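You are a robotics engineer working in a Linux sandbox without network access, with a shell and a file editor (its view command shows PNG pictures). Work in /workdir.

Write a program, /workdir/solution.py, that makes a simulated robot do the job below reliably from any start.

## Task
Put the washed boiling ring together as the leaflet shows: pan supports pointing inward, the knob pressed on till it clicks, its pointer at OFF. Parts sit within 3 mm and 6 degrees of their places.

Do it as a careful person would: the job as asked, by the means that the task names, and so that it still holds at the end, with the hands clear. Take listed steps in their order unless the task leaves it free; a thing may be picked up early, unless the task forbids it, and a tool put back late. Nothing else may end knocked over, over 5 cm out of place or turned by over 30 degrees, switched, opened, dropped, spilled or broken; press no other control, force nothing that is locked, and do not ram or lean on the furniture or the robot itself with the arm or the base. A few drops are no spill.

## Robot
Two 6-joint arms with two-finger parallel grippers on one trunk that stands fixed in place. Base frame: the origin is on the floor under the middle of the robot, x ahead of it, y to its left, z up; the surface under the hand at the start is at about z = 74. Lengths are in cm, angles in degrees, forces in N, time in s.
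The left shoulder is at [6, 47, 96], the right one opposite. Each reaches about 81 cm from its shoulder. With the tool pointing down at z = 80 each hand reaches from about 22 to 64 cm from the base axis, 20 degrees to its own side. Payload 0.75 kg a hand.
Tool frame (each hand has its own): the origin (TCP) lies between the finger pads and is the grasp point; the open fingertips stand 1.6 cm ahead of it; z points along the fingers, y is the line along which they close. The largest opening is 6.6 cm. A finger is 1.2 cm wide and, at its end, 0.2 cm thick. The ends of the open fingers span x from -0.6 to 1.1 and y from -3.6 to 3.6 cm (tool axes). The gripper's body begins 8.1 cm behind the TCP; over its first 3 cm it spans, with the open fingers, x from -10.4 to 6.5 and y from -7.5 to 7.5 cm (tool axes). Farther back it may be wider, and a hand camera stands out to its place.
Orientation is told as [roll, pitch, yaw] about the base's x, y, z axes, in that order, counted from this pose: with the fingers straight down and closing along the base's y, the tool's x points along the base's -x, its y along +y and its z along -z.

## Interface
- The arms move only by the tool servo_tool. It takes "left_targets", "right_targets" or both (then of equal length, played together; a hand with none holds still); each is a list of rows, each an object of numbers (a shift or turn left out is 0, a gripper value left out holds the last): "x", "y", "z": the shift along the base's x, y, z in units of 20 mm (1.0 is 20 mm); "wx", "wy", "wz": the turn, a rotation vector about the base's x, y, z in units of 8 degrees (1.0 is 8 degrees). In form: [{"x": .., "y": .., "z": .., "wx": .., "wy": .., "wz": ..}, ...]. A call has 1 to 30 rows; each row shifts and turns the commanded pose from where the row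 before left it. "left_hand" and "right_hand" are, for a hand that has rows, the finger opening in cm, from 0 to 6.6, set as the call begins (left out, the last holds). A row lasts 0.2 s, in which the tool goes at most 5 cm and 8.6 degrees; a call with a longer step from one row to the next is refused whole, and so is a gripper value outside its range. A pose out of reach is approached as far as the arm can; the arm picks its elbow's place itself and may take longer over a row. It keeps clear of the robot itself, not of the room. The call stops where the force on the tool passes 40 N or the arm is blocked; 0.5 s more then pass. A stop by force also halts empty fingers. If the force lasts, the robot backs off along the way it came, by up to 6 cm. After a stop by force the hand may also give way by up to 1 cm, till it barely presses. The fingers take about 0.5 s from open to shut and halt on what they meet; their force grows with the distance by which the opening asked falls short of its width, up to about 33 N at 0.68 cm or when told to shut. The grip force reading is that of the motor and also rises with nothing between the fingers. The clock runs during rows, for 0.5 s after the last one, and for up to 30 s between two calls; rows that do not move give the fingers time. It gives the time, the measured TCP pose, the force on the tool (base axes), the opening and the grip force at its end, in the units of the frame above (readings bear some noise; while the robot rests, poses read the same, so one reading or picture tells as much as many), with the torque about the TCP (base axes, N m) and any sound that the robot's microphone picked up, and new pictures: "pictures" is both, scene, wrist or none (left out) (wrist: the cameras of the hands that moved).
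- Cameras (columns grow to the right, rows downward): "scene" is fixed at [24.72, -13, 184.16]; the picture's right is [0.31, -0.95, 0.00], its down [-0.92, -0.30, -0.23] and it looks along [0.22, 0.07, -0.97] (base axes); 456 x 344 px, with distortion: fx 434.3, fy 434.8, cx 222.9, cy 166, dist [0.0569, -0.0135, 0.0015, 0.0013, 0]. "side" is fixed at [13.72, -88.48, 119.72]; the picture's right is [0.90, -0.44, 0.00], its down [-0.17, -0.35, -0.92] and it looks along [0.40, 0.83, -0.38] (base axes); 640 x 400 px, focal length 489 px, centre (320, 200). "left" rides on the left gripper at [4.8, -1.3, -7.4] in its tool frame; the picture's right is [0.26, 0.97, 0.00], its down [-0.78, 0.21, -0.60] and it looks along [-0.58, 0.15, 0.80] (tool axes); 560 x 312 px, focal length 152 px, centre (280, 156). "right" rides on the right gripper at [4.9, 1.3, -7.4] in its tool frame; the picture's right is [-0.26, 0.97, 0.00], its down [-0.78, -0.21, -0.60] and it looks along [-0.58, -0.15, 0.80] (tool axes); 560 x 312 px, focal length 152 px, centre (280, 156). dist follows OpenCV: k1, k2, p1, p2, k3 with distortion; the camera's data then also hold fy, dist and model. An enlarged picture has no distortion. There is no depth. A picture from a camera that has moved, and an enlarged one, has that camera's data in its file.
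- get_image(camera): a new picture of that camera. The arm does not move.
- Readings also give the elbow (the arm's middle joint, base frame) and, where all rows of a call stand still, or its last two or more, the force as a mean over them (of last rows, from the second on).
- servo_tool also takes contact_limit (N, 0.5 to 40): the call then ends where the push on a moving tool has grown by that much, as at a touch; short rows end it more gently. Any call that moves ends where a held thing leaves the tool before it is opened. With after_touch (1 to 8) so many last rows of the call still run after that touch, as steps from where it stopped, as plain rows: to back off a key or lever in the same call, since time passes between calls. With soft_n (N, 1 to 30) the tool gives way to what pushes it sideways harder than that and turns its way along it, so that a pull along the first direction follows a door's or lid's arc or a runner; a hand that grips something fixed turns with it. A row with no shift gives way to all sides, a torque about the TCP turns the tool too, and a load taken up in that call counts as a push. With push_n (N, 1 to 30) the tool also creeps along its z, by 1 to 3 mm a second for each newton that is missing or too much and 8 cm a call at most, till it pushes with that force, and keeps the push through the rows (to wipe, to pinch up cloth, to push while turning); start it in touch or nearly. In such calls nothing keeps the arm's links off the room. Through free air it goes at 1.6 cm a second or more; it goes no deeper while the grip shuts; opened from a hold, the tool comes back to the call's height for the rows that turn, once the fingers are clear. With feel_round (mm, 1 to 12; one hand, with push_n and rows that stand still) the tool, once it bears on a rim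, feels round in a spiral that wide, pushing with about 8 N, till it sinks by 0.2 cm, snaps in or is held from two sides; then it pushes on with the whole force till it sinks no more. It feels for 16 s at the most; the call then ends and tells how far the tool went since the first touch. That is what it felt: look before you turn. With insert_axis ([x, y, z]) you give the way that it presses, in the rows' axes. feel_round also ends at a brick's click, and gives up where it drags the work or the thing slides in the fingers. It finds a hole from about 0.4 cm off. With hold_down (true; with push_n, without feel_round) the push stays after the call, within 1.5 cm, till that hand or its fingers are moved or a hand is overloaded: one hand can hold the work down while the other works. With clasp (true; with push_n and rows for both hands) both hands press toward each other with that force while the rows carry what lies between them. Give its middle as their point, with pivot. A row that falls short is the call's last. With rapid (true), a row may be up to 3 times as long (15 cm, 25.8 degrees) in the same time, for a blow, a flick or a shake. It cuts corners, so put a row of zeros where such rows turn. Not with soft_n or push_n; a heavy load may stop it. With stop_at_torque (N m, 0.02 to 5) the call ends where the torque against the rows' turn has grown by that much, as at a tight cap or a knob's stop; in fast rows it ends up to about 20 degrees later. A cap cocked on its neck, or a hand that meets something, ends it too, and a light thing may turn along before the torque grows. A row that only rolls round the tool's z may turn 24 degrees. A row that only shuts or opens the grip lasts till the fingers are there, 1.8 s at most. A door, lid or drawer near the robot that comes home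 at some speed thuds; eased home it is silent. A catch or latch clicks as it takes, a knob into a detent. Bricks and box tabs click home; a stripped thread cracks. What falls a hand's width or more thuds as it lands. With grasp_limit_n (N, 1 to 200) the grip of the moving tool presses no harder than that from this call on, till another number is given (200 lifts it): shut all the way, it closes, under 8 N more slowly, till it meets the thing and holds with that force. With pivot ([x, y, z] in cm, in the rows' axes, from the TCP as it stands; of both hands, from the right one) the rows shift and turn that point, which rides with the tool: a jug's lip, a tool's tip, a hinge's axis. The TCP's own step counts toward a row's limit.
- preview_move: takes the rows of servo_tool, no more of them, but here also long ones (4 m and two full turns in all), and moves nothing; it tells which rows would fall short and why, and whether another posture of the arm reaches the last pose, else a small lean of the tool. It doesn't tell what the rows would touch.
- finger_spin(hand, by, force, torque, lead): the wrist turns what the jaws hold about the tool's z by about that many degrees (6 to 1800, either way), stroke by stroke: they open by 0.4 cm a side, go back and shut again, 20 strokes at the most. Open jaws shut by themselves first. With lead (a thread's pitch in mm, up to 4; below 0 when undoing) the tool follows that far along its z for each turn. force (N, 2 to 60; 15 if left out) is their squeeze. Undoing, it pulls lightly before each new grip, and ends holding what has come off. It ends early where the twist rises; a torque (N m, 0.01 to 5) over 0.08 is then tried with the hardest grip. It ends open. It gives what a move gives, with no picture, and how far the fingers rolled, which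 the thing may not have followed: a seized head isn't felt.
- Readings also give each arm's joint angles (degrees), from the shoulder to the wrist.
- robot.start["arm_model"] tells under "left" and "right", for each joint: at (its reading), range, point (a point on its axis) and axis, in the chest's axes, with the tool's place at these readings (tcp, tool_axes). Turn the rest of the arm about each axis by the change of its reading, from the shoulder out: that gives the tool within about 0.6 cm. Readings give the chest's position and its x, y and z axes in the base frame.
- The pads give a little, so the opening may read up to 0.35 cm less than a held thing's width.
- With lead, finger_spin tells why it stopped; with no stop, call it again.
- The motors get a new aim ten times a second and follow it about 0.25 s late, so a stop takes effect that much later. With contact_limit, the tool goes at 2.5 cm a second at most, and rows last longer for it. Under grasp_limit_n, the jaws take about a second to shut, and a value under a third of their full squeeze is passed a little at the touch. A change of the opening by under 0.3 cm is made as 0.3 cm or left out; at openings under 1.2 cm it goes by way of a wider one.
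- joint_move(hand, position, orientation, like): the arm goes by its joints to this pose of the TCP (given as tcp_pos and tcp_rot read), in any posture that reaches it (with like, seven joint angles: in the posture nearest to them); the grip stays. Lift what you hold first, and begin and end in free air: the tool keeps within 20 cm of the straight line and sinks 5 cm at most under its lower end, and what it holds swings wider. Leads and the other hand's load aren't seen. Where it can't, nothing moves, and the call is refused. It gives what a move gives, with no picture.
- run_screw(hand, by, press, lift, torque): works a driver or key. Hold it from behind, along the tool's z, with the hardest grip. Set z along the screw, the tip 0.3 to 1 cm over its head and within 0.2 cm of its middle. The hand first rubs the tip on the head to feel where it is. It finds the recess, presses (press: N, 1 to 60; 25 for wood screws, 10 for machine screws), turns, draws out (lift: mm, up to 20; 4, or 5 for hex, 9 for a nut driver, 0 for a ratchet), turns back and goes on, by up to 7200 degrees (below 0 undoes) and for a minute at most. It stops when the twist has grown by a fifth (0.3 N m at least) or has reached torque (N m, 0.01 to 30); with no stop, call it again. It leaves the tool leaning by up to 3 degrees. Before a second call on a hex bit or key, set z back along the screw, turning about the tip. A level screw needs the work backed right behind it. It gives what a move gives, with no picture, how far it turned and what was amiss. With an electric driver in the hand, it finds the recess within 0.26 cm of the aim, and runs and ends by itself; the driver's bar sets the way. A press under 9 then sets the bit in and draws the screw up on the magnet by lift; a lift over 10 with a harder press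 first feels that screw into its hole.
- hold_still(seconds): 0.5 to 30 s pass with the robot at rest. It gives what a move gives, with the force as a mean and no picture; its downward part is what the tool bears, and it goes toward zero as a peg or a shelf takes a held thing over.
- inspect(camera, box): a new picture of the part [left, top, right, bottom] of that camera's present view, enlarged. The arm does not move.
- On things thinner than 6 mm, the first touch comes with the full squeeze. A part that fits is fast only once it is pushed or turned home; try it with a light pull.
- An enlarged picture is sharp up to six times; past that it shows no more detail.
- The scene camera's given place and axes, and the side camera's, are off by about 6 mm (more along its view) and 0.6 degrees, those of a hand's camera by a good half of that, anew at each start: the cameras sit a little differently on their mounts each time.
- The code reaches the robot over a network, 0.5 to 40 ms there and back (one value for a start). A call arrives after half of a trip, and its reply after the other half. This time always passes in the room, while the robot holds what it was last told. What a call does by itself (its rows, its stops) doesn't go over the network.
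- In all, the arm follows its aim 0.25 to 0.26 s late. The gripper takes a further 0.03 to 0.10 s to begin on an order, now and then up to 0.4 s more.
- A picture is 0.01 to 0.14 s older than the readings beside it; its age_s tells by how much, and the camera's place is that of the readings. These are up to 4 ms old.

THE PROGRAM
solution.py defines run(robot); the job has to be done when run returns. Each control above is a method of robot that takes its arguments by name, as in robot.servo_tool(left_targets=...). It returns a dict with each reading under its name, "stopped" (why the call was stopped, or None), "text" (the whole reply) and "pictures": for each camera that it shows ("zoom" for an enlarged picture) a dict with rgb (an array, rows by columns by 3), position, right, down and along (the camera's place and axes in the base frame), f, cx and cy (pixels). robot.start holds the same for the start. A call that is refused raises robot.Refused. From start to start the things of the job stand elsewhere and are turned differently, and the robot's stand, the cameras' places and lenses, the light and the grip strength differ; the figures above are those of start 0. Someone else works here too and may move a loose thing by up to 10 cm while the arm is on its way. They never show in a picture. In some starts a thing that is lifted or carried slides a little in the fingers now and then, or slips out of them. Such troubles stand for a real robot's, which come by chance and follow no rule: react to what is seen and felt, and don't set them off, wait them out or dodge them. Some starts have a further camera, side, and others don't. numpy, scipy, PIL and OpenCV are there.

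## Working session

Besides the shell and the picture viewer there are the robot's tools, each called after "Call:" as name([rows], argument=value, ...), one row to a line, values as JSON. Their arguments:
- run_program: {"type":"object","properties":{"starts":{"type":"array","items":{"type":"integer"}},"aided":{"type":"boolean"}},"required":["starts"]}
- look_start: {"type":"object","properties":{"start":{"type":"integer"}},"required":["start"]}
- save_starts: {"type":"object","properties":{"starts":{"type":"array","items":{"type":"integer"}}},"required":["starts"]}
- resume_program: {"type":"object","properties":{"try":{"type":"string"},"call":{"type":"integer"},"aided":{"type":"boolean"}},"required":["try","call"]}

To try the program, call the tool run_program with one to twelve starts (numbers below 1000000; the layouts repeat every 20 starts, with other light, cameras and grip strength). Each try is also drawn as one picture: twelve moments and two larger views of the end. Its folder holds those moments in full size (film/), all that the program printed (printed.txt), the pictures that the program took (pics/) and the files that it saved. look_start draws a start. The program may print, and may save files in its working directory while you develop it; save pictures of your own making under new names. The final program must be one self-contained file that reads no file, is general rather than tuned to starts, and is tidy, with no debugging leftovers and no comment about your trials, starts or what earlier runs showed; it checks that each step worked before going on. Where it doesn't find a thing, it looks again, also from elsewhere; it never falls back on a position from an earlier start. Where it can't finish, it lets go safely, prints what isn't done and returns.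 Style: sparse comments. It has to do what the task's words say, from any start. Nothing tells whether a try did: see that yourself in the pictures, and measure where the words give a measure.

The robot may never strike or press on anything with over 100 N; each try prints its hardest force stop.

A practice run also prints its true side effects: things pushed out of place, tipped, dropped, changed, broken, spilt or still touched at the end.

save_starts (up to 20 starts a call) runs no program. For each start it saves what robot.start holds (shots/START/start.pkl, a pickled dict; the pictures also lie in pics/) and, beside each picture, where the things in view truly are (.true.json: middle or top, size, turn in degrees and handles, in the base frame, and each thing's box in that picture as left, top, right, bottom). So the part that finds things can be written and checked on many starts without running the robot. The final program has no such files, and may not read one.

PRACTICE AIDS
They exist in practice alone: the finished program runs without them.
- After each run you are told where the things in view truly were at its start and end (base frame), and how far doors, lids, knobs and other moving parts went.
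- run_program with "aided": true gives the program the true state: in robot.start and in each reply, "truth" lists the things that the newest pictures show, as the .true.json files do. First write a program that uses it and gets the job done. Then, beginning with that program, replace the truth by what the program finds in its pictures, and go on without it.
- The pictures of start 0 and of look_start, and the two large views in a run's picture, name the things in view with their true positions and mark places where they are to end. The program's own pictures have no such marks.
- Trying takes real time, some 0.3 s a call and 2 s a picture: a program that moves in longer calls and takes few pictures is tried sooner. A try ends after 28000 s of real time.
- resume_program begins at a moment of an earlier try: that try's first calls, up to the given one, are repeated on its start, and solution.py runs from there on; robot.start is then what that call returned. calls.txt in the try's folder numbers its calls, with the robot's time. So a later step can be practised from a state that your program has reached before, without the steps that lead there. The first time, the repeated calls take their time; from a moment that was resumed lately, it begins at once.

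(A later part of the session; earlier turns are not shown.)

View /workdir/v/a.png

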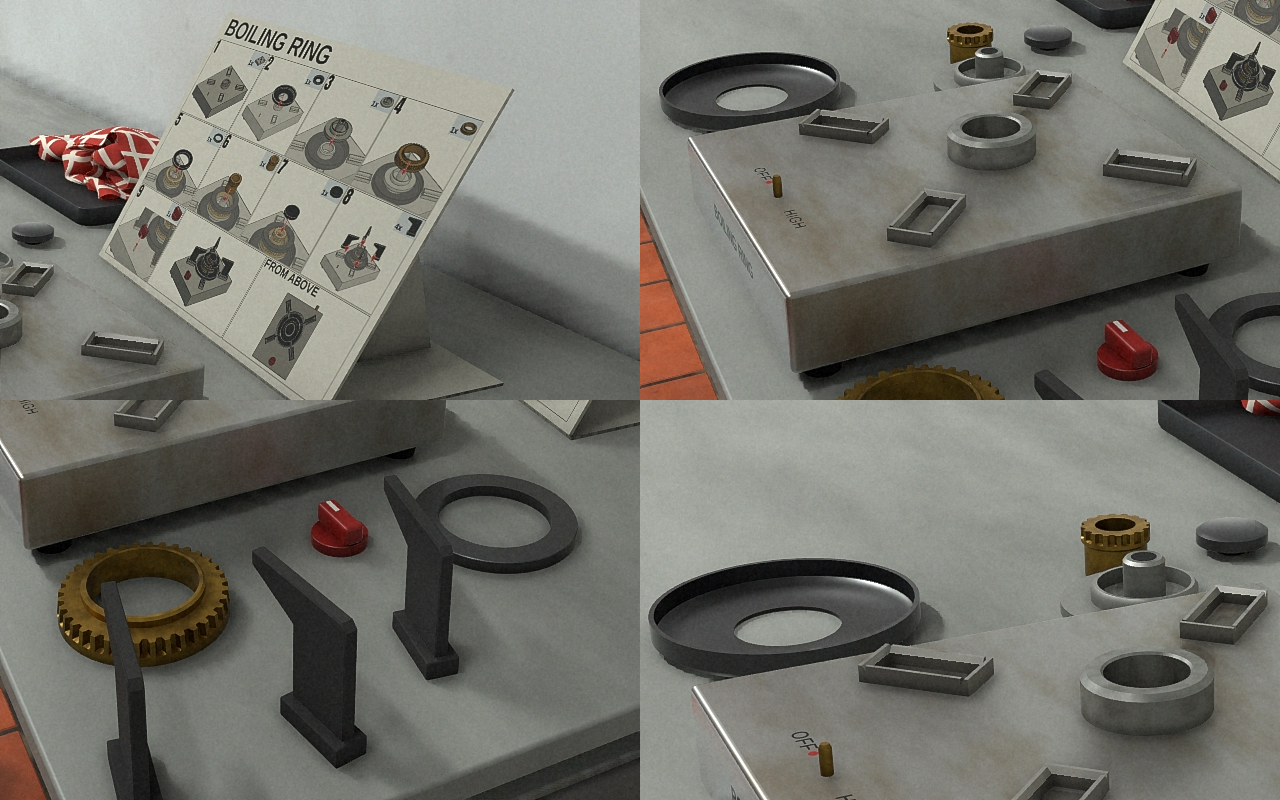

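View /workdir/v/b.png

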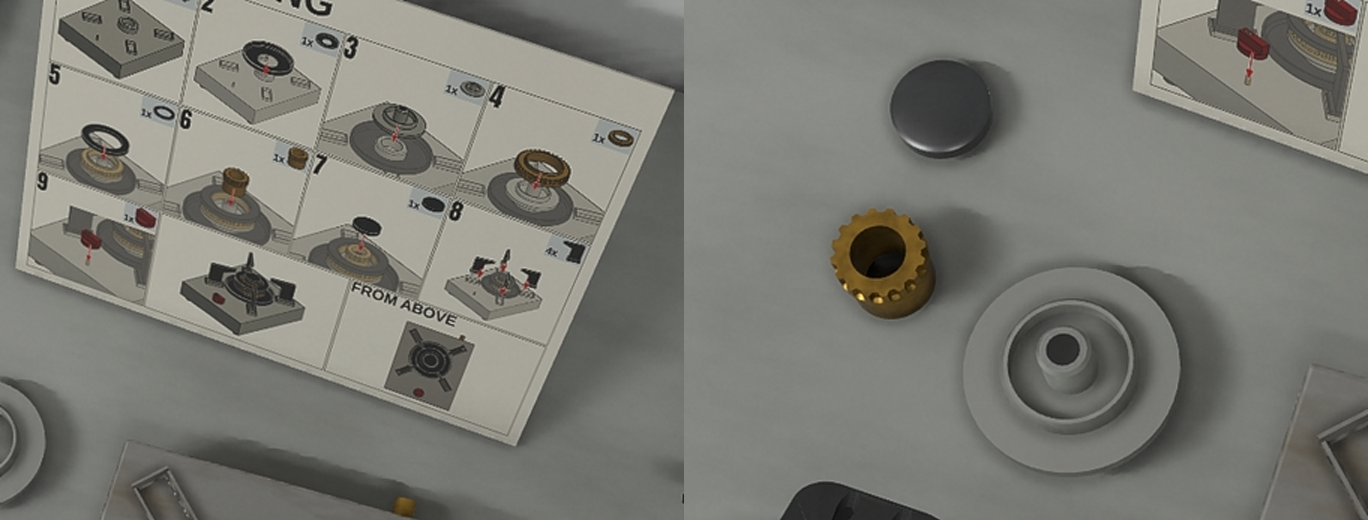

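```bash
cd /workdir; cat > solution.py <<'EOF'
import numpy as np, cv2, pickle
def save(n,p):
    cv2.imwrite(n+'.png',p['rgb'][...,::-1])
def run(robot):
    for j in range(2):
      for i in range(3):
        x=172+i*62; y=j*56
        r=robot.inspect(camera='scene',box=[x,y,x+76,y+57]); save(f'leaf{j}{i}',r['pictures']['zoom'])
    for n,(x,y) in dict(knob=(348,290),crown=(272,322),sup=(335,345),sup2=(497,285),head=(300,182),stem=(216,230),sock=(275,238),boss=(296,213),dish=(207,194)).items():
        r=robot.inspect(camera='side',box=[x-53,y-33,x+53,y+33]); save(n,r['pictures']['zoom'])
EOF
```

```text
(no output)
```

Call:
run_program(starts=[0])

```text
start 0: the program ran to its end; ended at 1 s after 15 calls; force stops 0; side effects: none; picture: runs/003_start0/film.png
truly, at the start (base frame, cm): boiling ring body middle [44.8, -9.1, 78.5], turned -89.0 degrees; pan support middle [28.4, -41.1, 78.1], turned -100.0 degrees; pan support middle [38.0, -41.7, 78.1], turned -81.0 degrees; pan support middle [47.1, -38.2, 78.1], turned -98.0 degrees; pan support middle [67.6, -39.5, 78.1], turned -84.0 degrees; drip dish middle [37.2, 25.7, 74.9], turned -109.0 degrees; burner head middle [57.1, 15.7, 76.5], turned -91.0 degrees; large flame crown middle [33.5, -29.4, 75.1], turned -89.0 degrees; burner cover ring middle [58.0, -31.0, 74.4], turned -86.0 degrees; small flame crown middle [59.5, 26.3, 75.7], turned -118.0 degrees; burner cap middle [68.3, 26.9, 74.8], turned -84.0 degrees; gas knob middle [47.7, -28.0, 75.1], turned -88.0 degrees
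truly, at the end (base frame, cm): boiling ring body middle [44.8, -9.1, 78.5], turned -89.0 degrees; pan support middle [28.4, -41.1, 78.1], turned -100.0 degrees; pan support middle [38.0, -41.7, 78.1], turned -81.0 degrees; pan support middle [47.1, -38.2, 78.1], turned -98.0 degrees; pan support middle [67.6, -39.5, 78.1], turned -84.0 degrees; drip dish middle [37.2, 25.7, 74.9], turned -109.0 degrees; burner head middle [57.1, 15.7, 76.5], turned -91.0 degrees; large flame crown middle [33.5, -29.4, 75.1], turned -89.0 degrees; burner cover ring middle [58.0, -31.0, 74.4], turned -86.0 degrees; small flame crown middle [59.5, 26.3, 75.7], turned -118.0 degrees; burner cap middle [68.3, 26.9, 74.8], turned -84.0 degrees; gas knob middle [47.7, -28.0, 75.1], turned -88.0 degrees
```

```bash
cd /workdir/runs/003_start0; python3 -c "
import cv2,numpy as np
cv2.imwrite('/workdir/v/a.png',np.vstack([np.hstack([cv2.imread(f'leaf{j}{i}.png') for i in range(3)]) for j in range(2)]))
a=[cv2.imread(n+'.png') for n in 'knob crown sup sup2 head stem sock boss dish'.split()]
cv2.imwrite('/workdir/v/b.png',np.vstack([np.hstack(a[i*3:i*3+3]) for i in range(3)]))
"
```

```text
(no output)
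```

View /workdir/v/a.png

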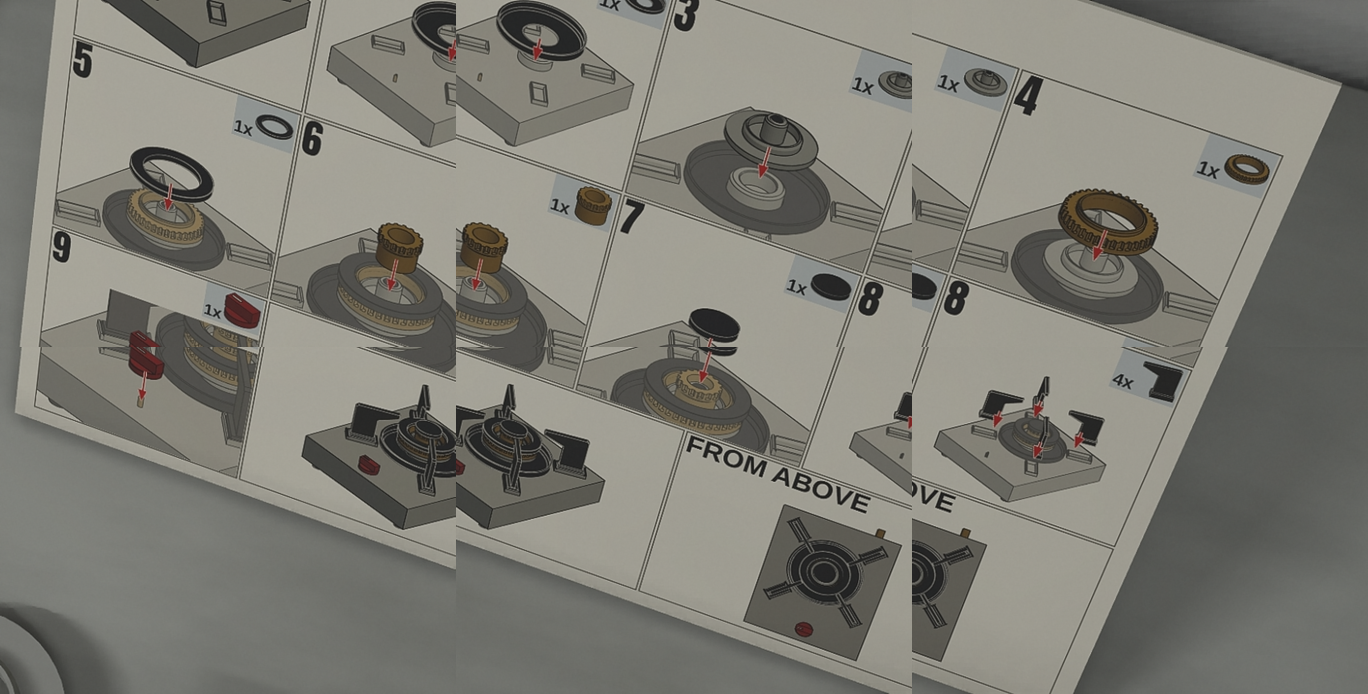

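View /workdir/v/b.png

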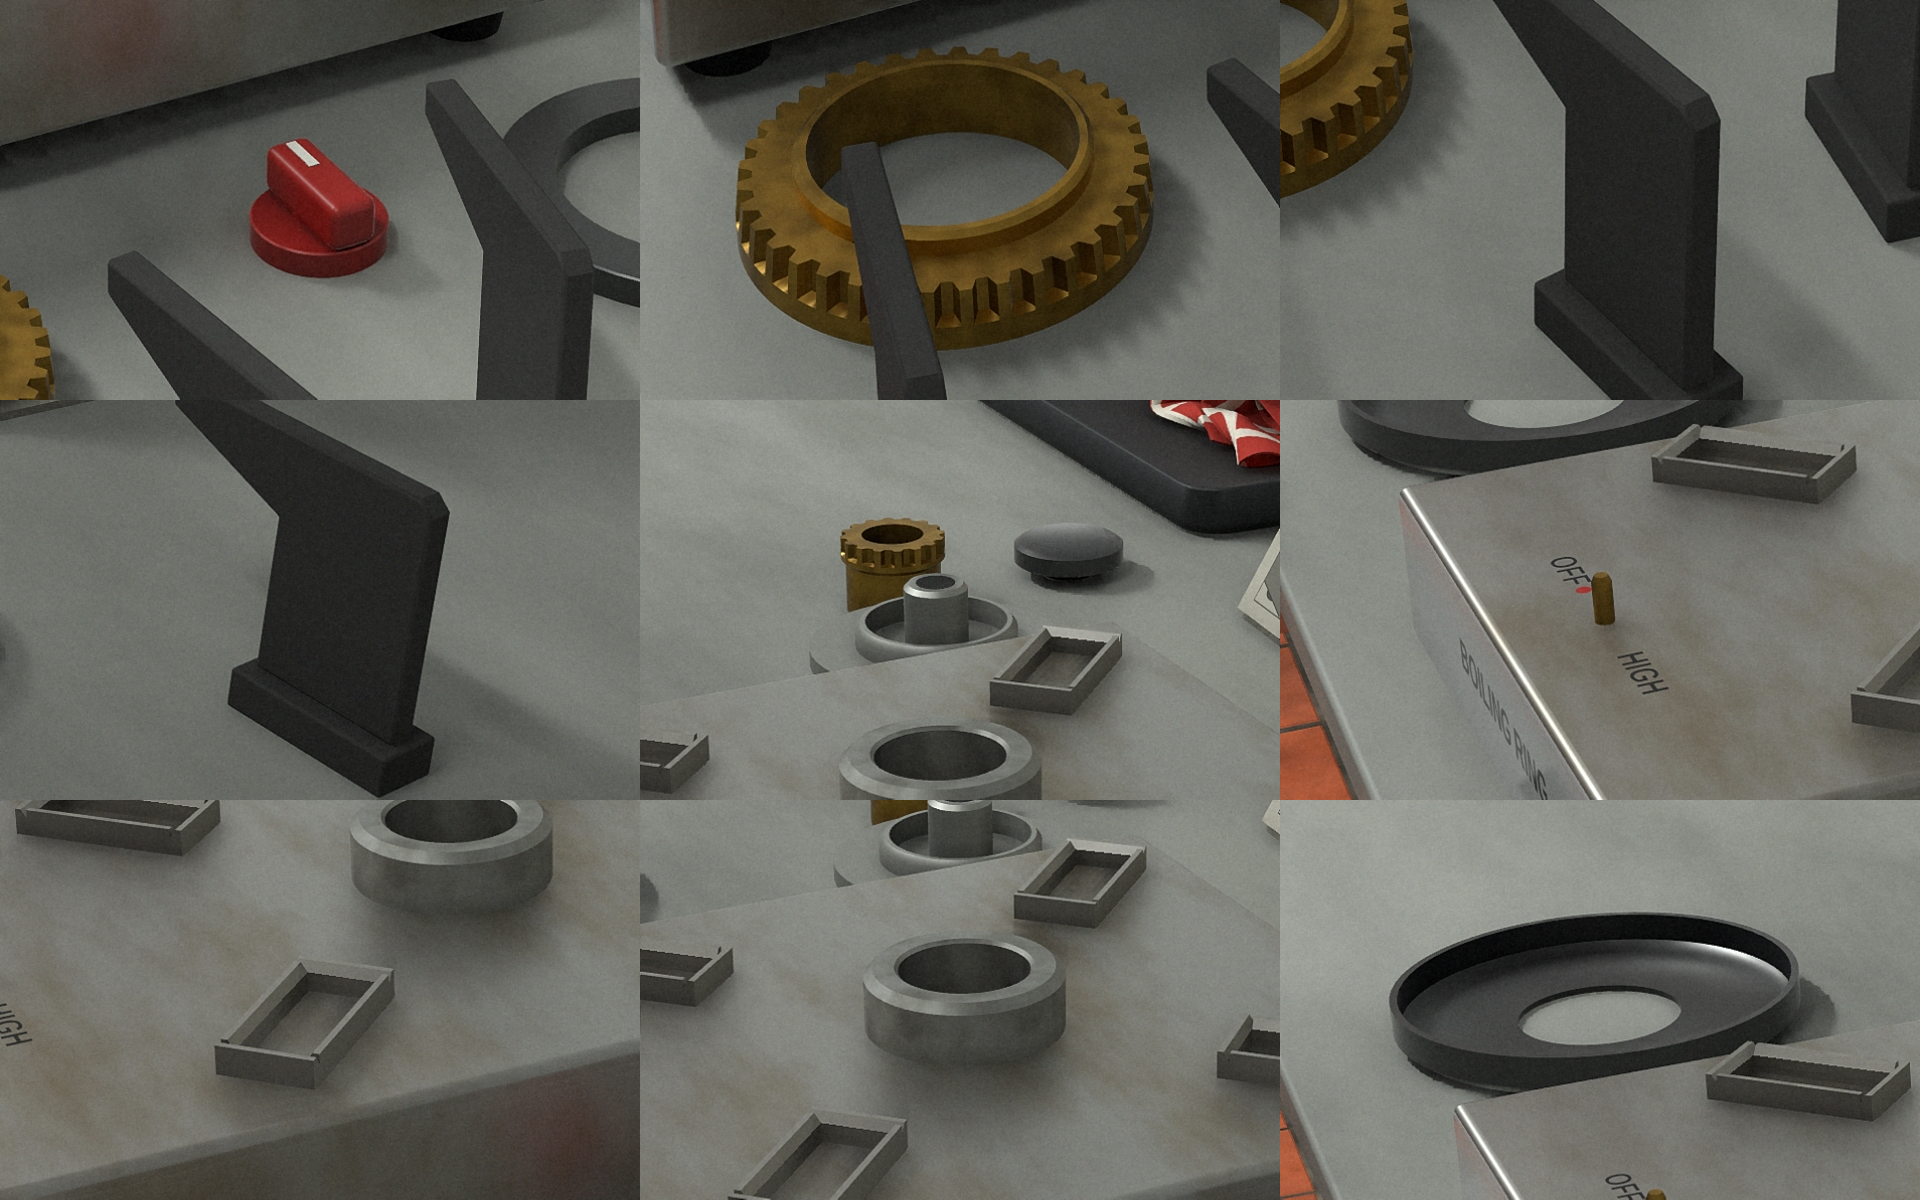

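```bash
cd /workdir; python3 -c "
import pickle
for i in range(20):
    d=pickle.load(open(f'shots/{i}/start.pkl','rb'))
    P=d['pictures']
    print(i,list(P),[(c,P[c]['f'],P[c]['cx'],P[c]['cy'],'dist' in P[c],P[c].get('model')) for c in ('scene','left','right')],d['chest position'],d['arm_model']['left']['point'][1])
"
mkdir -p dev; cat > dev/base0.py <<'EOF'
import numpy as np, cv2, pickle
from scipy.spatial.transform import Rotation as Rot
R0=np.diag([-1.,1,-1])
def rpy(a): return Rot.from_euler('xyz',a,degrees=True).as_matrix()@R0
class Rec:
    def __init__(s,robot):
        s.r=robot; s.log=[]; s.last=dict(robot.start); s.n=0
        s.cmd={h:(np.array(s.last[h+'_tcp_pos']),rpy(s.last[h+'_tcp_rot'])) for h in('left','right')}
        s.log.append(('start','',{},robot.start))
    def call(s,name,tag='',**k):
        r=getattr(s.r,name)(**k); s.n+=1
        s.last.update({a:b for a,b in r.items() if a!='pictures'})
        s.log.append((name,tag,k,dict(s.last,pictures=r.get('pictures',{}))))
        return r
    def rows(s,h,p,a,step=2.5,n=None):
        p0,Q0=s.cmd[h]; Q=rpy(a); d=np.array(p)-p0; w=Rot.from_matrix(Q@Q0.T).as_rotvec(degrees=True)
        n=n or max(1,int(np.ceil(max(np.linalg.norm(d)/step,np.linalg.norm(w)/8))))
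        s.cmd[h]=(np.array(p,float),Q)
        return [dict(zip(('x','y','z','wx','wy','wz'),map(float,np.r_[d/2/n,w/8/n])))]*n
    def go(s,h,p,a,step=2.5,gap=None,**k):
        rows=s.rows(h,p,a,step)
        if gap is not None: k[h+'_hand']=gap
        for i in range(0,len(rows),30): r=s.call('servo_tool',**{h+'_targets':rows[i:i+30]},**k)
        s.show(h,np.r_[p,a]); return r
    def show(s,h,tag=''):
        L=s.last; print(s.n,h,np.round(tag,2) if not isinstance(tag,str) else tag,'->',L[h+'_tcp_pos'],L[h+'_tcp_rot'],'F',L[h+'_force'],L[h+'_finger_gap'],L[h+'_grip_force'],L[h+'_joint angles'],L['stopped'])
    def pic(s,c,tag=''): return s.call('get_image',tag,camera=c)
    def zoom(s,c,box,tag=''): return s.call('inspect',tag,camera=c,box=[int(b) for b in box])
    def quad(s,c,tag=''):
        for y in (0,156):
            for x in (0,280): s.zoom(c,[x,y,x+280,y+156],tag)
    def dump(s): pickle.dump(s.log,open('log.pkl','wb'))
def proj(c,P):
    d=np.array(P)-c['position']; z=d@c['along']
    return np.array([c['cx']+c['f']*(d@c['right'])/z,c['cy']+c['f']*(d@c['down'])/z])
EOF
cat dev/base0.py - > solution.py <<'EOF'
def run(robot):
    s=Rec(robot)
    try:
        s.go('left',[25,55,105],[0,0,0])
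        s.go('right',[15,-68,110],[0,0,-20])
        s.pic('scene','clear')
        sc=robot.start['pictures']['scene']
        for t in robot.start['truth']:
            u,v=proj(sc,t['centre'])
            if 'body' in t['name']:
                for du in (-1,1):
                    for dv in (-1,1): s.zoom('scene',[u+du*36-50,v+dv*36-38,u+du*36+50,v+dv*36+38],'body')
                s.zoom('scene',[u-105,v-80,u+105,v+80],'body')
            else: s.zoom('scene',[u-38,v-29,u+38,min(344,v+29)],t['name'])
        s.go('right',[35,-30,105],[0,0,0])
        for p,a in [([46,-9,98],[0,0,0]),([46,-9,90],[0,0,0]),([36,-9,88],[0,0,0]),([46,-9,90],[0,0,90]),([46,-9,90],[0,0,-90]),([46,-9,90],[0,0,180])][:5]:
            if a[2]==-90: s.go('right',p,[0,0,0])
            s.go('right',p,a); s.pic('right','b'); s.quad('right','b')
        r=s.call('hold_still',seconds=1); print(r['text'])
    finally: s.dump()
EOF
```

```text
0 ['scene', 'right', 'left', 'side'] [('scene', 434.3, 222.9, 166.0, True, 'radial'), ('left', 152.1, 280.0, 156.0, False, None), ('right', 152.1, 280.0, 156.0, False, None)] [-0.0, 0.02, 95.97] [6.0, 47.0, 0.0]
1 ['scene', 'right', 'left', 'side'] [('scene', 468.0, 222.9, 166.0, True, 'radial'), ('left', 152.1, 280.0, 156.0, False, None), ('right', 152.1, 280.0, 156.0, False, None)] [0.0, 0.01, 95.98] [6.0, 47.0, 0.0]
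2 ['scene', 'right', 'left', 'side'] [('scene', 468.0, 222.9, 166.0, True, 'radial'), ('left', 152.1, 280.0, 156.0, False, None), ('right', 152.1, 280.0, 156.0, False, None)] [-0.0, -0.0, 96.0] [6.0, 47.0, 0.0]
3 ['scene', 'right', 'left', 'side'] [('scene', 372.0, 222.9, 166.0, True, 'radial'), ('left', 152.1, 280.0, 156.0, False, None), ('right', 152.1, 280.0, 156.0, False, None)] [0.0, -0.01, 96.0] [6.0, 47.0, 0.0]
4 ['scene', 'right', 'left', 'side'] [('scene', 261.7, 222.9, 166.0, True, 'radial'), ('left', 152.1, 280.0, 156.0, False, None), ('right', 152.1, 280.0, 156.0, False, None)] [0.01, 0.02, 96.0] [6.0, 47.0, 0.0]
5 ['scene', 'right', 'left', 'side'] [('scene', 406.9, 222.9, 166.0, True, 'radial'), ('left', 152.1, 280.0, 156.0, False, None), ('right', 152.1, 280.0, 156.0, False, None)] [0.01, 0.0, 96.01] [6.0, 47.0, 0.0]
6 ['scene', 'right', 'left', 'side'] [('scene', 388.1, 222.9, 166.0, True, 'radial'), ('left', 152.1, 280.0, 156.0, False, None), ('right', 152.1, 280.0, 156.0, False, None)] [-0.0, -0.01, 96.01] [6.0, 47.0, 0.0]
7 ['scene', 'right', 'left', 'side'] [('scene', 318.3, 222.9, 166.0, True, 'radial'), ('left', 152.1, 280.0, 156.0, False, None), ('right', 152.1, 280.0, 156.0, False, None)] [-0.01, 0.01, 96.0] [6.0, 47.0, 0.0]
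8 ['scene', 'right', 'left', 'side'] [('scene', 302.7, 222.9, 166.0, True, 'radial'), ('left', 152.1, 280.0, 156.0, False, None), ('right', 152.1, 280.0, 156.0, False, None)] [-0.02, 0.01, 96.0] [6.0, 47.0, 0.0]
9 ['scene', 'right', 'left', 'side'] [('scene', 425.9, 222.9, 166.0, True, 'radial'), ('left', 152.1, 280.0, 156.0, False, None), ('right', 152.1, 280.0, 156.0, False, None)] [-0.0, -0.0, 95.99] [6.0, 47.0, 0.0]
10 ['scene', 'right', 'left', 'side'] [('scene', 327.6, 222.9, 166.0, True, 'radial'), ('left', 152.1, 280.0, 156.0, False, None), ('right', 152.1, 280.0, 156.0, False, None)] [0.0, 0.01, 95.99] [6.0, 47.0, 0.0]
11 ['scene', 'right', 'left', 'side'] [('scene', 331.3, 222.9, 166.0, True, 'radial'), ('left', 152.1, 280.0, 156.0, False, None), ('right', 152.1, 280.0, 156.0, False, None)] [0.02, -0.01, 96.0] [6.0, 47.0, 0.0]
12 ['scene', 'right', 'left', 'side'] [('scene', 357.8, 222.9, 166.0, True, 'radial'), ('left', 152.1, 280.0, 156.0, False, None), ('right', 152.1, 280.0, 156.0, False, None)] [-0.0, -0.01, 95.99] [6.0, 47.0, 0.0]
13 ['scene', 'right', 'left', 'side'] [('scene', 468.0, 222.9, 166.0, True, 'radial'), ('left', 152.1, 280.0, 156.0, False, None), ('right', 152.1, 280.0, 156.0, False, None)] [0.0, 0.0, 95.99] [6.0, 47.0, 0.0]
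14 ['scene', 'right', 'left', 'side'] [('scene', 283.7, 222.9, 166.0, True, 'radial'), ('left', 152.1, 280.0, 156.0, False, None), ('right', 152.1, 280.0, 156.0, False, None)] [-0.0, 0.02, 96.0] [6.0, 47.0, 0.0]
15 ['scene', 'right', 'left', 'side'] [('scene', 335.5, 222.9, 166.0, True, 'radial'), ('left', 152.1, 280.0, 156.0, False, None), ('right', 152.1, 280.0, 156.0, False, None)] [-0.01, 0.0, 95.99] [6.0, 47.0, 0.0]
16 ['scene', 'right', 'left', 'side'] [('scene', 304.8, 222.9, 166.0, True, 'radial'), ('left', 152.1, 280.0, 156.0, False, None), ('right', 152.1, 280.0, 156.0, False, None)] [-0.01, -0.01, 95.99] [6.0, 47.0, 0.0]
17 ['scene', 'right', 'left', 'side'] [('scene', 371.8, 222.9, 166.0, True, 'radial'), ('left', 152.1, 280.0, 156.0, False, None), ('right', 152.1, 280.0, 156.0, False, None)] [-0.0, -0.0, 95.99] [6.0, 47.0, 0.0]
18 ['scene', 'right', 'left', 'side'] [('scene', 416.3, 222.9, 166.0, True, 'radial'), ('left', 152.1, 280.0, 156.0, False, None), ('right', 152.1, 280.0, 156.0, False, None)] [-0.0, 0.0, 95.99] [6.0, 47.0, 0.0]
19 ['scene', 'right', 'left', 'side'] [('scene', 468.0, 222.9, 166.0, True, 'radial'), ('left', 152.1, 280.0, 156.0, False, None), ('right', 152.1, 280.0, 156.0, False, None)] [0.01, 0.01, 96.02] [6.0, 47.0, 0.0]
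```

Call:
run_program(starts=[0], aided=true)

```text
start 0: the program ran to its end; ended at 31 s after 52 calls; force stops 0; side effects: none; picture: runs/004_start0/film.png
truly, at the start (base frame, cm): boiling ring body middle [44.8, -9.1, 78.5], turned -89.0 degrees; pan support middle [28.4, -41.1, 78.1], turned -100.0 degrees; pan support middle [38.0, -41.7, 78.1], turned -81.0 degrees; pan support middle [47.1, -38.2, 78.1], turned -98.0 degrees; pan support middle [67.6, -39.5, 78.1], turned -84.0 degrees; drip dish middle [37.2, 25.7, 74.9], turned -109.0 degrees; burner head middle [57.1, 15.7, 76.5], turned -91.0 degrees; large flame crown middle [33.5, -29.4, 75.1], turned -89.0 degrees; burner cover ring middle [58.0, -31.0, 74.4], turned -86.0 degrees; small flame crown middle [59.5, 26.3, 75.7], turned -118.0 degrees; burner cap middle [68.3, 26.9, 74.8], turned -84.0 degrees; gas knob middle [47.7, -28.0, 75.1], turned -88.0 degrees
truly, at the end (base frame, cm): boiling ring body middle [44.8, -9.1, 78.5], turned -89.0 degrees; pan support middle [28.4, -41.1, 78.1], turned -100.0 degrees; pan support middle [38.0, -41.7, 78.1], turned -81.0 degrees; pan support middle [47.1, -38.2, 78.1], turned -98.0 degrees; pan support middle [67.6, -39.5, 78.1], turned -84.0 degrees; drip dish middle [37.2, 25.7, 74.9], turned -109.0 degrees; burner head middle [57.1, 15.7, 76.5], turned -91.0 degrees; large flame crown middle [33.5, -29.4, 75.1], turned -89.0 degrees; burner cover ring middle [58.0, -31.0, 74.4], turned -86.0 degrees; small flame crown middle [59.5, 26.3, 75.7], turned -118.0 degrees; burner cap middle [68.3, 26.9, 74.8], turned -84.0 degrees; gas knob middle [47.7, -28.0, 75.1], turned -88.0 degrees; boiling ring leaflet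 middle [80.9, -3.2, 87.3], turned -93.0 degrees
1 left [ 25  55 105   0   0   0] -> [24.71, 54.88, 105.26] [-1.4, 0.7, 0.0] F [-3.6, -1.3, -3.3] 6.6 0.2 [-23.8, -28.9, 0.0, 118.7, 1.0, 91.4, -23.9] None
2 right [ 15 -68 110   0   0 -20] -> [14.95, -67.65, 110.13] [1.7, 0.3, -19.9] F [-0.9, 4.3, -2.4] 6.6 0.1 [-67.3, -23.8, 0.0, 105.7, 0.9, 99.6, -47.3] None
20 right [ 35 -30 105   0   0   0] -> [34.6, -30.26, 105.14] [0.0, 0.5, -0.1] F [-4.3, -4.3, -3.5] 6.6 0.0 [30.2, -4.9, 0.0, 97.4, 0.3, 88.1, 30.2] None
21 right [46 -9 98  0  0  0] -> [45.9, -9.37, 97.98] [0.1, 0.1, 0.2] F [-10.6, -10.0, -4.0] 6.6 0.0 [43.3, 44.2, 0.0, 37.0, 0.2, 98.8, 43.0] None
27 right [46 -9 90  0  0  0] -> [46.07, -9.31, 90.28] [0.4, -0.2, 0.0] F [2.6, 2.1, 3.3] 6.6 0.1 [43.2, 43.8, 0.0, 52.5, 0.2, 83.3, 43.2] None
33 right [36 -9 88  0  0  0] -> [35.92, -9.29, 87.03] [-0.8, 0.7, 0.2] F [7.5, 9.5, -1.6] 6.6 0.1 [51.5, 31.6, 0.0, 80.9, 0.1, 68.6, 51.3] None
39 right [46 -9 90  0  0 90] -> [45.54, -9.23, 89.86] [1.7, 0.2, 89.8] F [-10.9, -9.5, -2.1] 6.6 0.0 [43.3, 44.7, 0.0, 51.6, 1.0, 85.1, -46.6] None
45 right [46 -9 90  0  0  0] -> [45.9, -9.35, 89.08] [-0.4, 0.7, 0.0] F [2.5, 3.2, -1.0] 6.6 0.1 [43.3, 44.9, 0.0, 52.6, 0.2, 83.2, 43.2] None
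46 right [ 46  -9  90   0   0 -90] -> [45.87, -9.35, 89.74] [-0.3, -1.4, -89.7] F [-3.6, -3.7, -0.2] 6.6 0.0 [43.6, 45.0, 0.0, 51.4, -0.8, 84.8, 133.4] None
time: 31.1
left_tcp_pos: [24.86, 55.07, 105.41]
left_tcp_rot: [-1.2, 0.3, 0.0]
left_force: [-0.7, -0.3, -0.6]
left_mean force: [-0.5, -0.6, -0.06]
left_wrist_torque: [-0.03, 0.04, 0.0]
left_finger_gap: 6.6
left_grip_force: 0.1
left_joint angles: [-24.1, -28.7, 0.0, 118.4, 1.0, 91.2, -24.1]
left_elbow: [-2.41, 43.19, 125.18]
right_tcp_pos: [45.87, -9.34, 89.74]
right_tcp_rot: [-0.3, -1.4, -89.7]
right_force: [-4.1, -3.6, -0.2]
right_mean force: [-3.24, -3.53, -0.05]
right_wrist_torque: [0.04, 0.07, 0.01]
right_finger_gap: 6.6
right_grip_force: 0.0
right_joint angles: [43.7, 45.0, 0.0, 51.4, -0.8, 84.8, 133.4]
right_elbow: [24.42, -29.51, 113.0]
chest position: [-0.0, 0.02, 95.97]
chest axes: [[1.0, 0.0, 0.0], [0.0, 1.0, 0.0], [0.0, 0.0, 1.0]]
```

```bash
cd /workdir; cat > dev/lg.py <<'EOF'
import pickle,cv2,numpy as np,glob
def rundir(n): return glob.glob(f'/workdir/runs/{int(n):03d}_*')[0]
def load(n): return pickle.load(open(rundir(n)+'/log.pkl','rb'))
def pics(L): 
    return [(i,e[1],c,p,e[3]) for i,e in enumerate(L) for c,p in e[3].get('pictures',{}).items()]
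def mosaic(ims,cols,name='a',size=None,scale=1):
    if size is None: size=(int(ims[0].shape[1]*scale),int(ims[0].shape[0]*scale))
    ims=[cv2.resize(i if i.ndim==3 else np.dstack([i]*3),size,interpolation=cv2.INTER_AREA if size[0]<i.shape[1] else cv2.INTER_CUBIC) for i in ims]
    while len(ims)%cols: ims.append(np.zeros_like(ims[0]))
    cv2.imwrite(f'/workdir/v/{name}.png',np.vstack([np.hstack(ims[i:i+cols]) for i in range(0,len(ims),cols)])[...,::-1])
EOF
cd dev; python3 -c "
from lg import *
P=pics(load(4))
print([(i,t,c) for i,t,c,p,r in P])
mosaic([p['rgb'] for i,t,c,p,r in P if 3<=i<=19 and i not in(10,11,12,13)],4,'a',size=(400,304))
Z=[p['rgb'] for i,t,c,p,r in P if i in(29,30,31,32,35,36,37,38)]
mosaic(Z,2,'b')
"
```

```text
[(0, '', 'scene'), (0, '', 'right'), (0, '', 'left'), (0, '', 'side'), (3, 'clear', 'scene'), (4, 'body', 'zoom'), (5, 'body', 'zoom'), (6, 'body', 'zoom'), (7, 'body', 'zoom'), (8, 'body', 'zoom'), (9, 'pan support', 'zoom'), (10, 'pan support', 'zoom'), (11, 'pan support', 'zoom'), (12, 'pan support', 'zoom'), (13, 'drip dish', 'zoom'), (14, 'burner head', 'zoom'), (15, 'large flame crown', 'zoom'), (16, 'burner cover ring', 'zoom'), (17, 'small flame crown', 'zoom'), (18, 'burner cap', 'zoom'), (19, 'gas knob', 'zoom'), (22, 'b', 'right'), (23, 'b', 'zoom'), (24, 'b', 'zoom'), (25, 'b', 'zoom'), (26, 'b', 'zoom'), (28, 'b', 'right'), (29, 'b', 'zoom'), (30, 'b', 'zoom'), (31, 'b', 'zoom'), (32, 'b', 'zoom'), (34, 'b', 'right'), (35, 'b', 'zoom'), (36, 'b', 'zoom'), (37, 'b', 'zoom'), (38, 'b', 'zoom'), (40, 'b', 'right'), (41, 'b', 'zoom'), (42, 'b', 'zoom'), (43, 'b', 'zoom'), (44, 'b', 'zoom'), (47, 'b', 'right'), (48, 'b', 'zoom'), (49, 'b', 'zoom'), (50, 'b', 'zoom'), (51, 'b', 'zoom')]
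```

View /workdir/v/a.png

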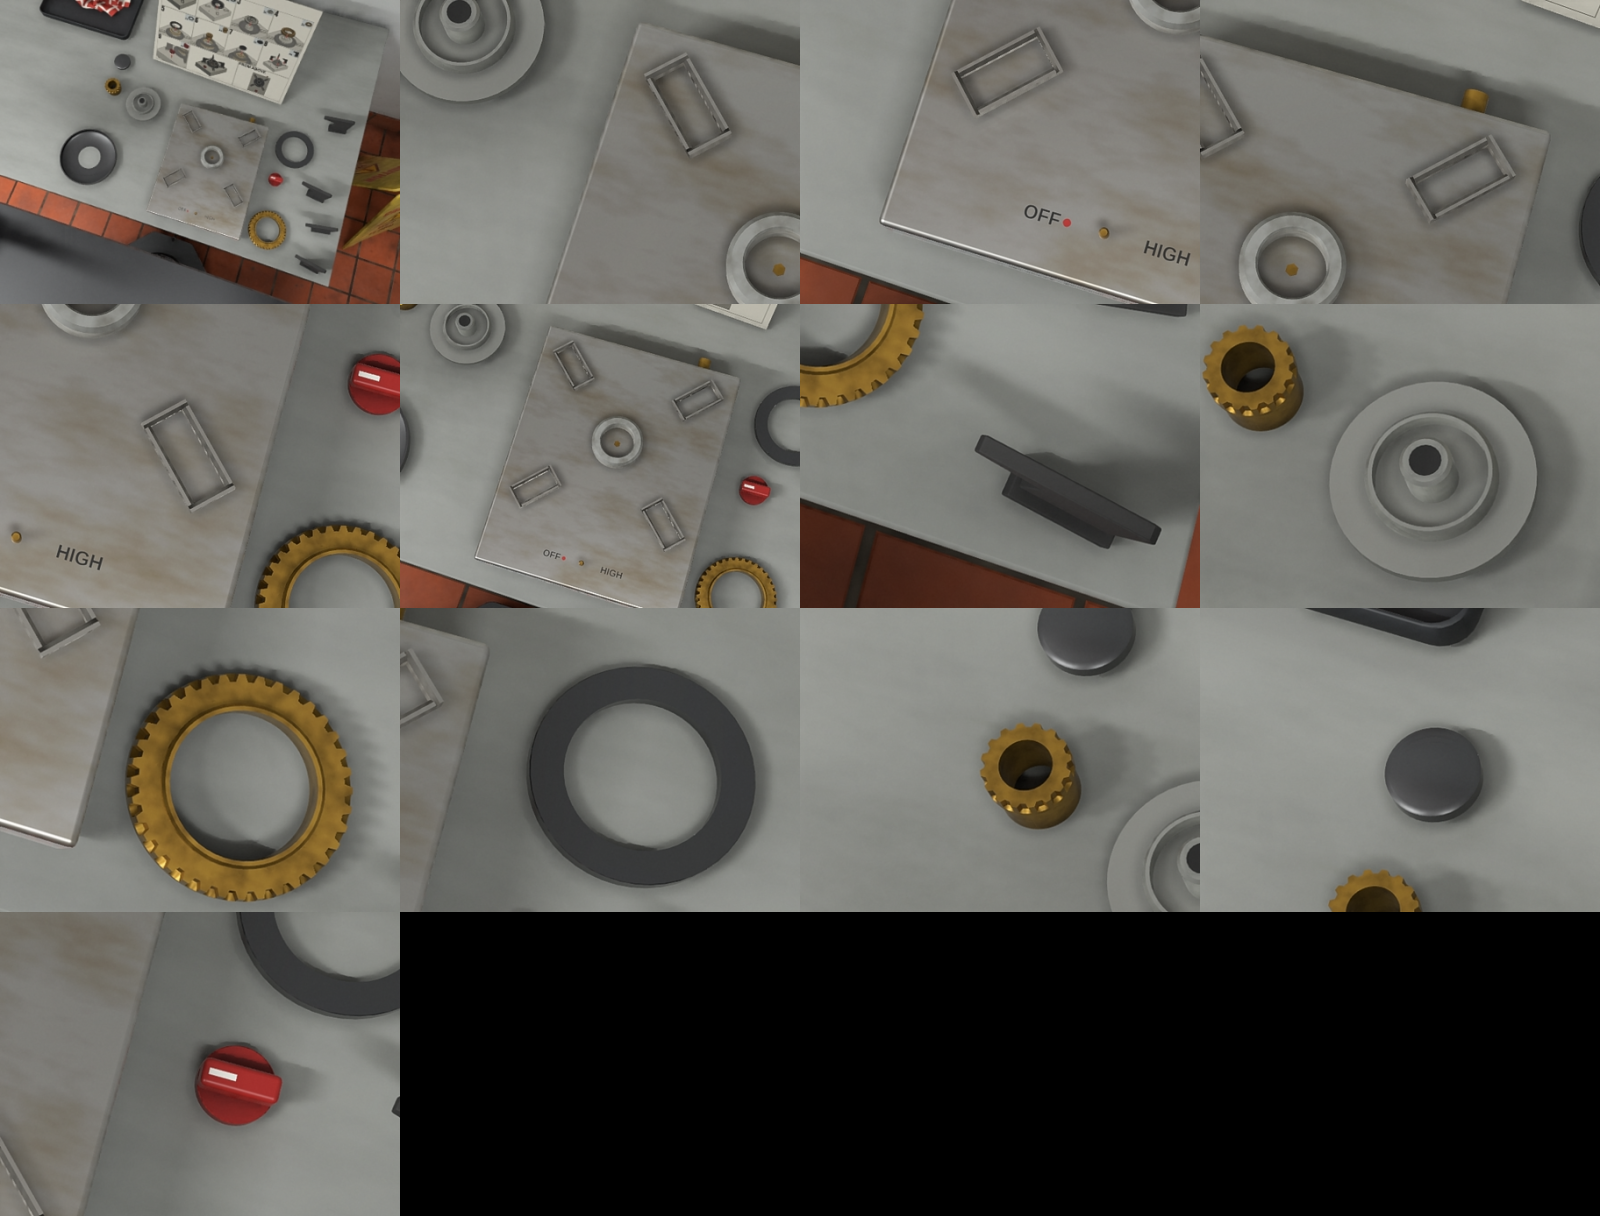

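View /workdir/v/b.png

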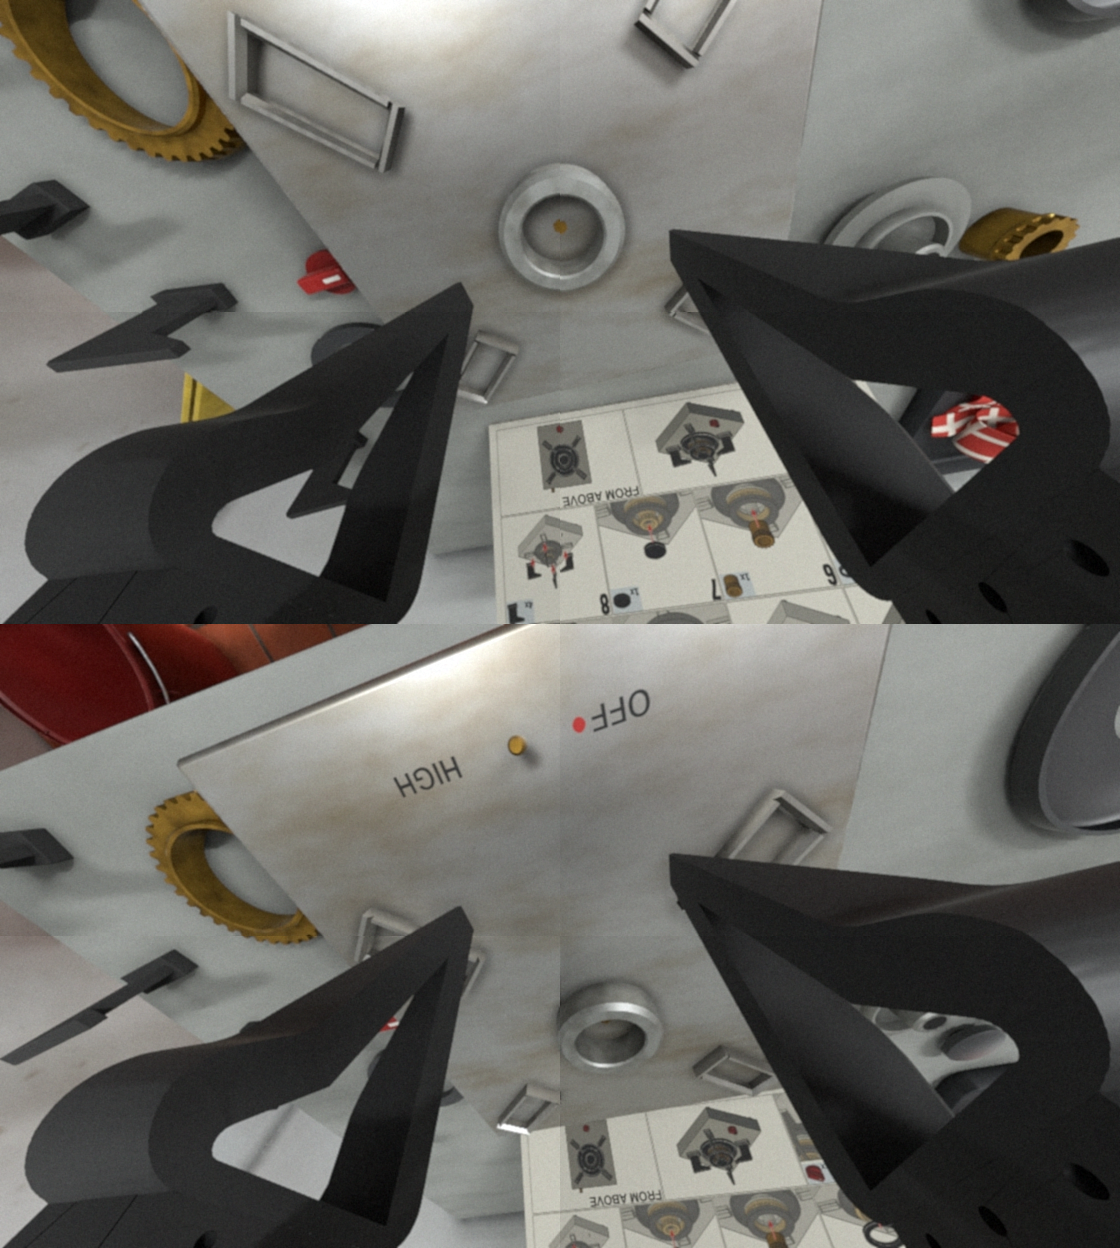

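```bash
cd /workdir/dev; cat >> lg.py <<'EOF'
def proj(c,P):
    d=np.asarray(P,float)-c['position']; z=d@c['along']
    return np.stack([c['cx']+c['f']*(d@c['right'])/z,c['cy']+c['f']*(d@c['down'])/z],-1)
def rect(cs,o,ex,ey,xr,yr,s,grid=1):
    xs=np.arange(xr[0],xr[1],1/s); ys=np.arange(yr[1],yr[0],-1/s)
    X,Y=np.meshgrid(xs,ys); P=np.array(o)+X[...,None]*np.array(ex)+Y[...,None]*np.array(ey)
    out=np.zeros(X.shape+(3,),np.uint8)
    for c in cs:
        uv=(proj(c,P)-0.5).astype(np.float32); h,w=c['rgb'].shape[:2]
        m=(uv[...,0]>0)&(uv[...,0]<w-1)&(uv[...,1]>0)&(uv[...,1]<h-1)
        out[m]=cv2.remap(c['rgb'],uv[...,0],uv[...,1],cv2.INTER_CUBIC)[m]
    for x in np.arange(np.ceil(xr[0]),xr[1],grid):
        for y in np.arange(np.ceil(yr[0]),yr[1],grid):
            cv2.circle(out,(int(round((x-xr[0])*s)),int(round((yr[1]-y)*s))),1,(0,255,255) if x%5 or y%5 else (255,0,0),-1)
    return out
EOF
python3 -c "
from lg import *
import json
L=load(4);P={i:p for i,t,c,p,r in pics(L)}
print(P[4]['f'],P[4]['cx'],P[4]['cy'],P[29]['f'],P[29]['cx'],P[29]['cy'],P[32]['cx'],P[32]['cy'])
a=np.radians(1)
im=rect([P[i] for i in (8,4,5,6,7)],[44.8,-9.1,80.8],[np.sin(a),-np.cos(a),0],[np.cos(a),np.sin(a),0],(-15,15),(-19,19),28)
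mosaic([im],1,'a')
# triangulate a few points between scene and side
def ray(c,u,v): 
    d=np.array(c['along'])+np.array(c['right'])*(u-c['cx'])/c['f']+np.array(c['down'])*(v-c['cy'])/c['f']; return np.array(c['position']),d/np.linalg.norm(d)
def tri(*rs):
    A=sum(np.eye(3)-np.outer(d,d) for o,d in rs); b=sum((np.eye(3)-np.outer(d,d))@o for o,d in rs); return np.linalg.solve(A,b)
S=json.load(open('/workdir/runs/003_start0/pics/012_zoom.json'))
print('dot',tri(ray(S,1583-1280,590-400),ray(P[5],(1067-800)*456/400,222.5*456/400)))
print('stem top',tri(ray(S,1602-1280,575-400),ray(P[5],(1104-800)*456/400,232*456/400)))
"
```

```text
1982.2 345.8 250.8 304.2 560.0 312.0 0.0 0.0
dot [30.84265107 -8.78860658 81.29354215]
stem top [ 30.92515323 -11.04789123  82.74154432]
```

View /workdir/v/a.png

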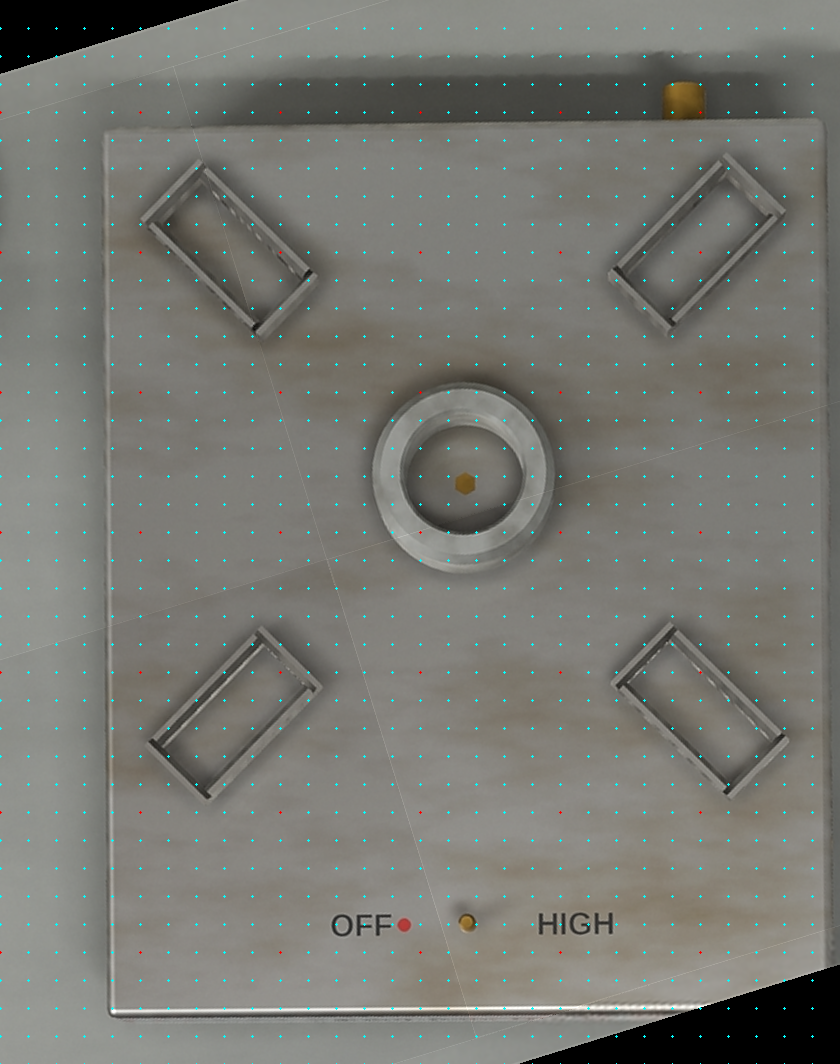

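```bash
cd /workdir; cat dev/base0.py - > solution.py <<'EOF'
def run(robot):
    s=Rec(robot)
    def at(c,P,k,tag):
        p=s.pic(c,tag)['pictures'][c]; u,v=proj(p,P); w,h=280/k,156/k
        u=np.clip(u,w,560-w); v=np.clip(v,h,312-h)
        s.zoom(c,[u-w,v-h,u+w,v+h],tag)
    try:
        B=np.array([48.8,-9.05,80.8])
        s.go('left',[35,45,100],[0,0,0])
        s.go('right',[36,-9,95],[0,0,0])
        s.go('right',[33,-9,85.5],[0,0,0]); at('right',B+[-15.8,0,.8],4,'stem'); s.quad('right','b')
        s.go('right',[30,-9,85],[0,0,0]); at('right',B+[-15.8,0,.8],4,'stem'); s.quad('right','b')
        s.go('right',[38,-17,85.5],[0,0,0]); at('right',B+[-8.4,-8.4,.5],2.5,'sock'); s.quad('right','b')
        s.go('right',[38,-19,85.5],[0,0,45]); at('right',B+[-8.4,-8.4,.5],2.5,'sock'); s.quad('right','b')
        s.go('right',[38,-15,85.5],[0,0,-45]); at('right',B+[-8.4,-8.4,.5],2.5,'sock'); s.quad('right','b')
        s.go('right',[44,-9,87],[0,0,0]); at('right',B+[0,0,1],2.5,'boss'); s.quad('right','b')
        s.go('right',[44,-9,100],[0,0,0])
        s.go('right',[35,-25,105],[0,0,0])
        s.go('left',[48,50,84],[0,0,0])
        for g in (6.6,5,3,1.5,0):
            s.call('servo_tool',left_targets=[{}]*5,left_hand=g); s.show('left'); s.pic('left','f'); s.quad('left','f')
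    finally: s.dump()
EOF
```

```text
(no output)
```

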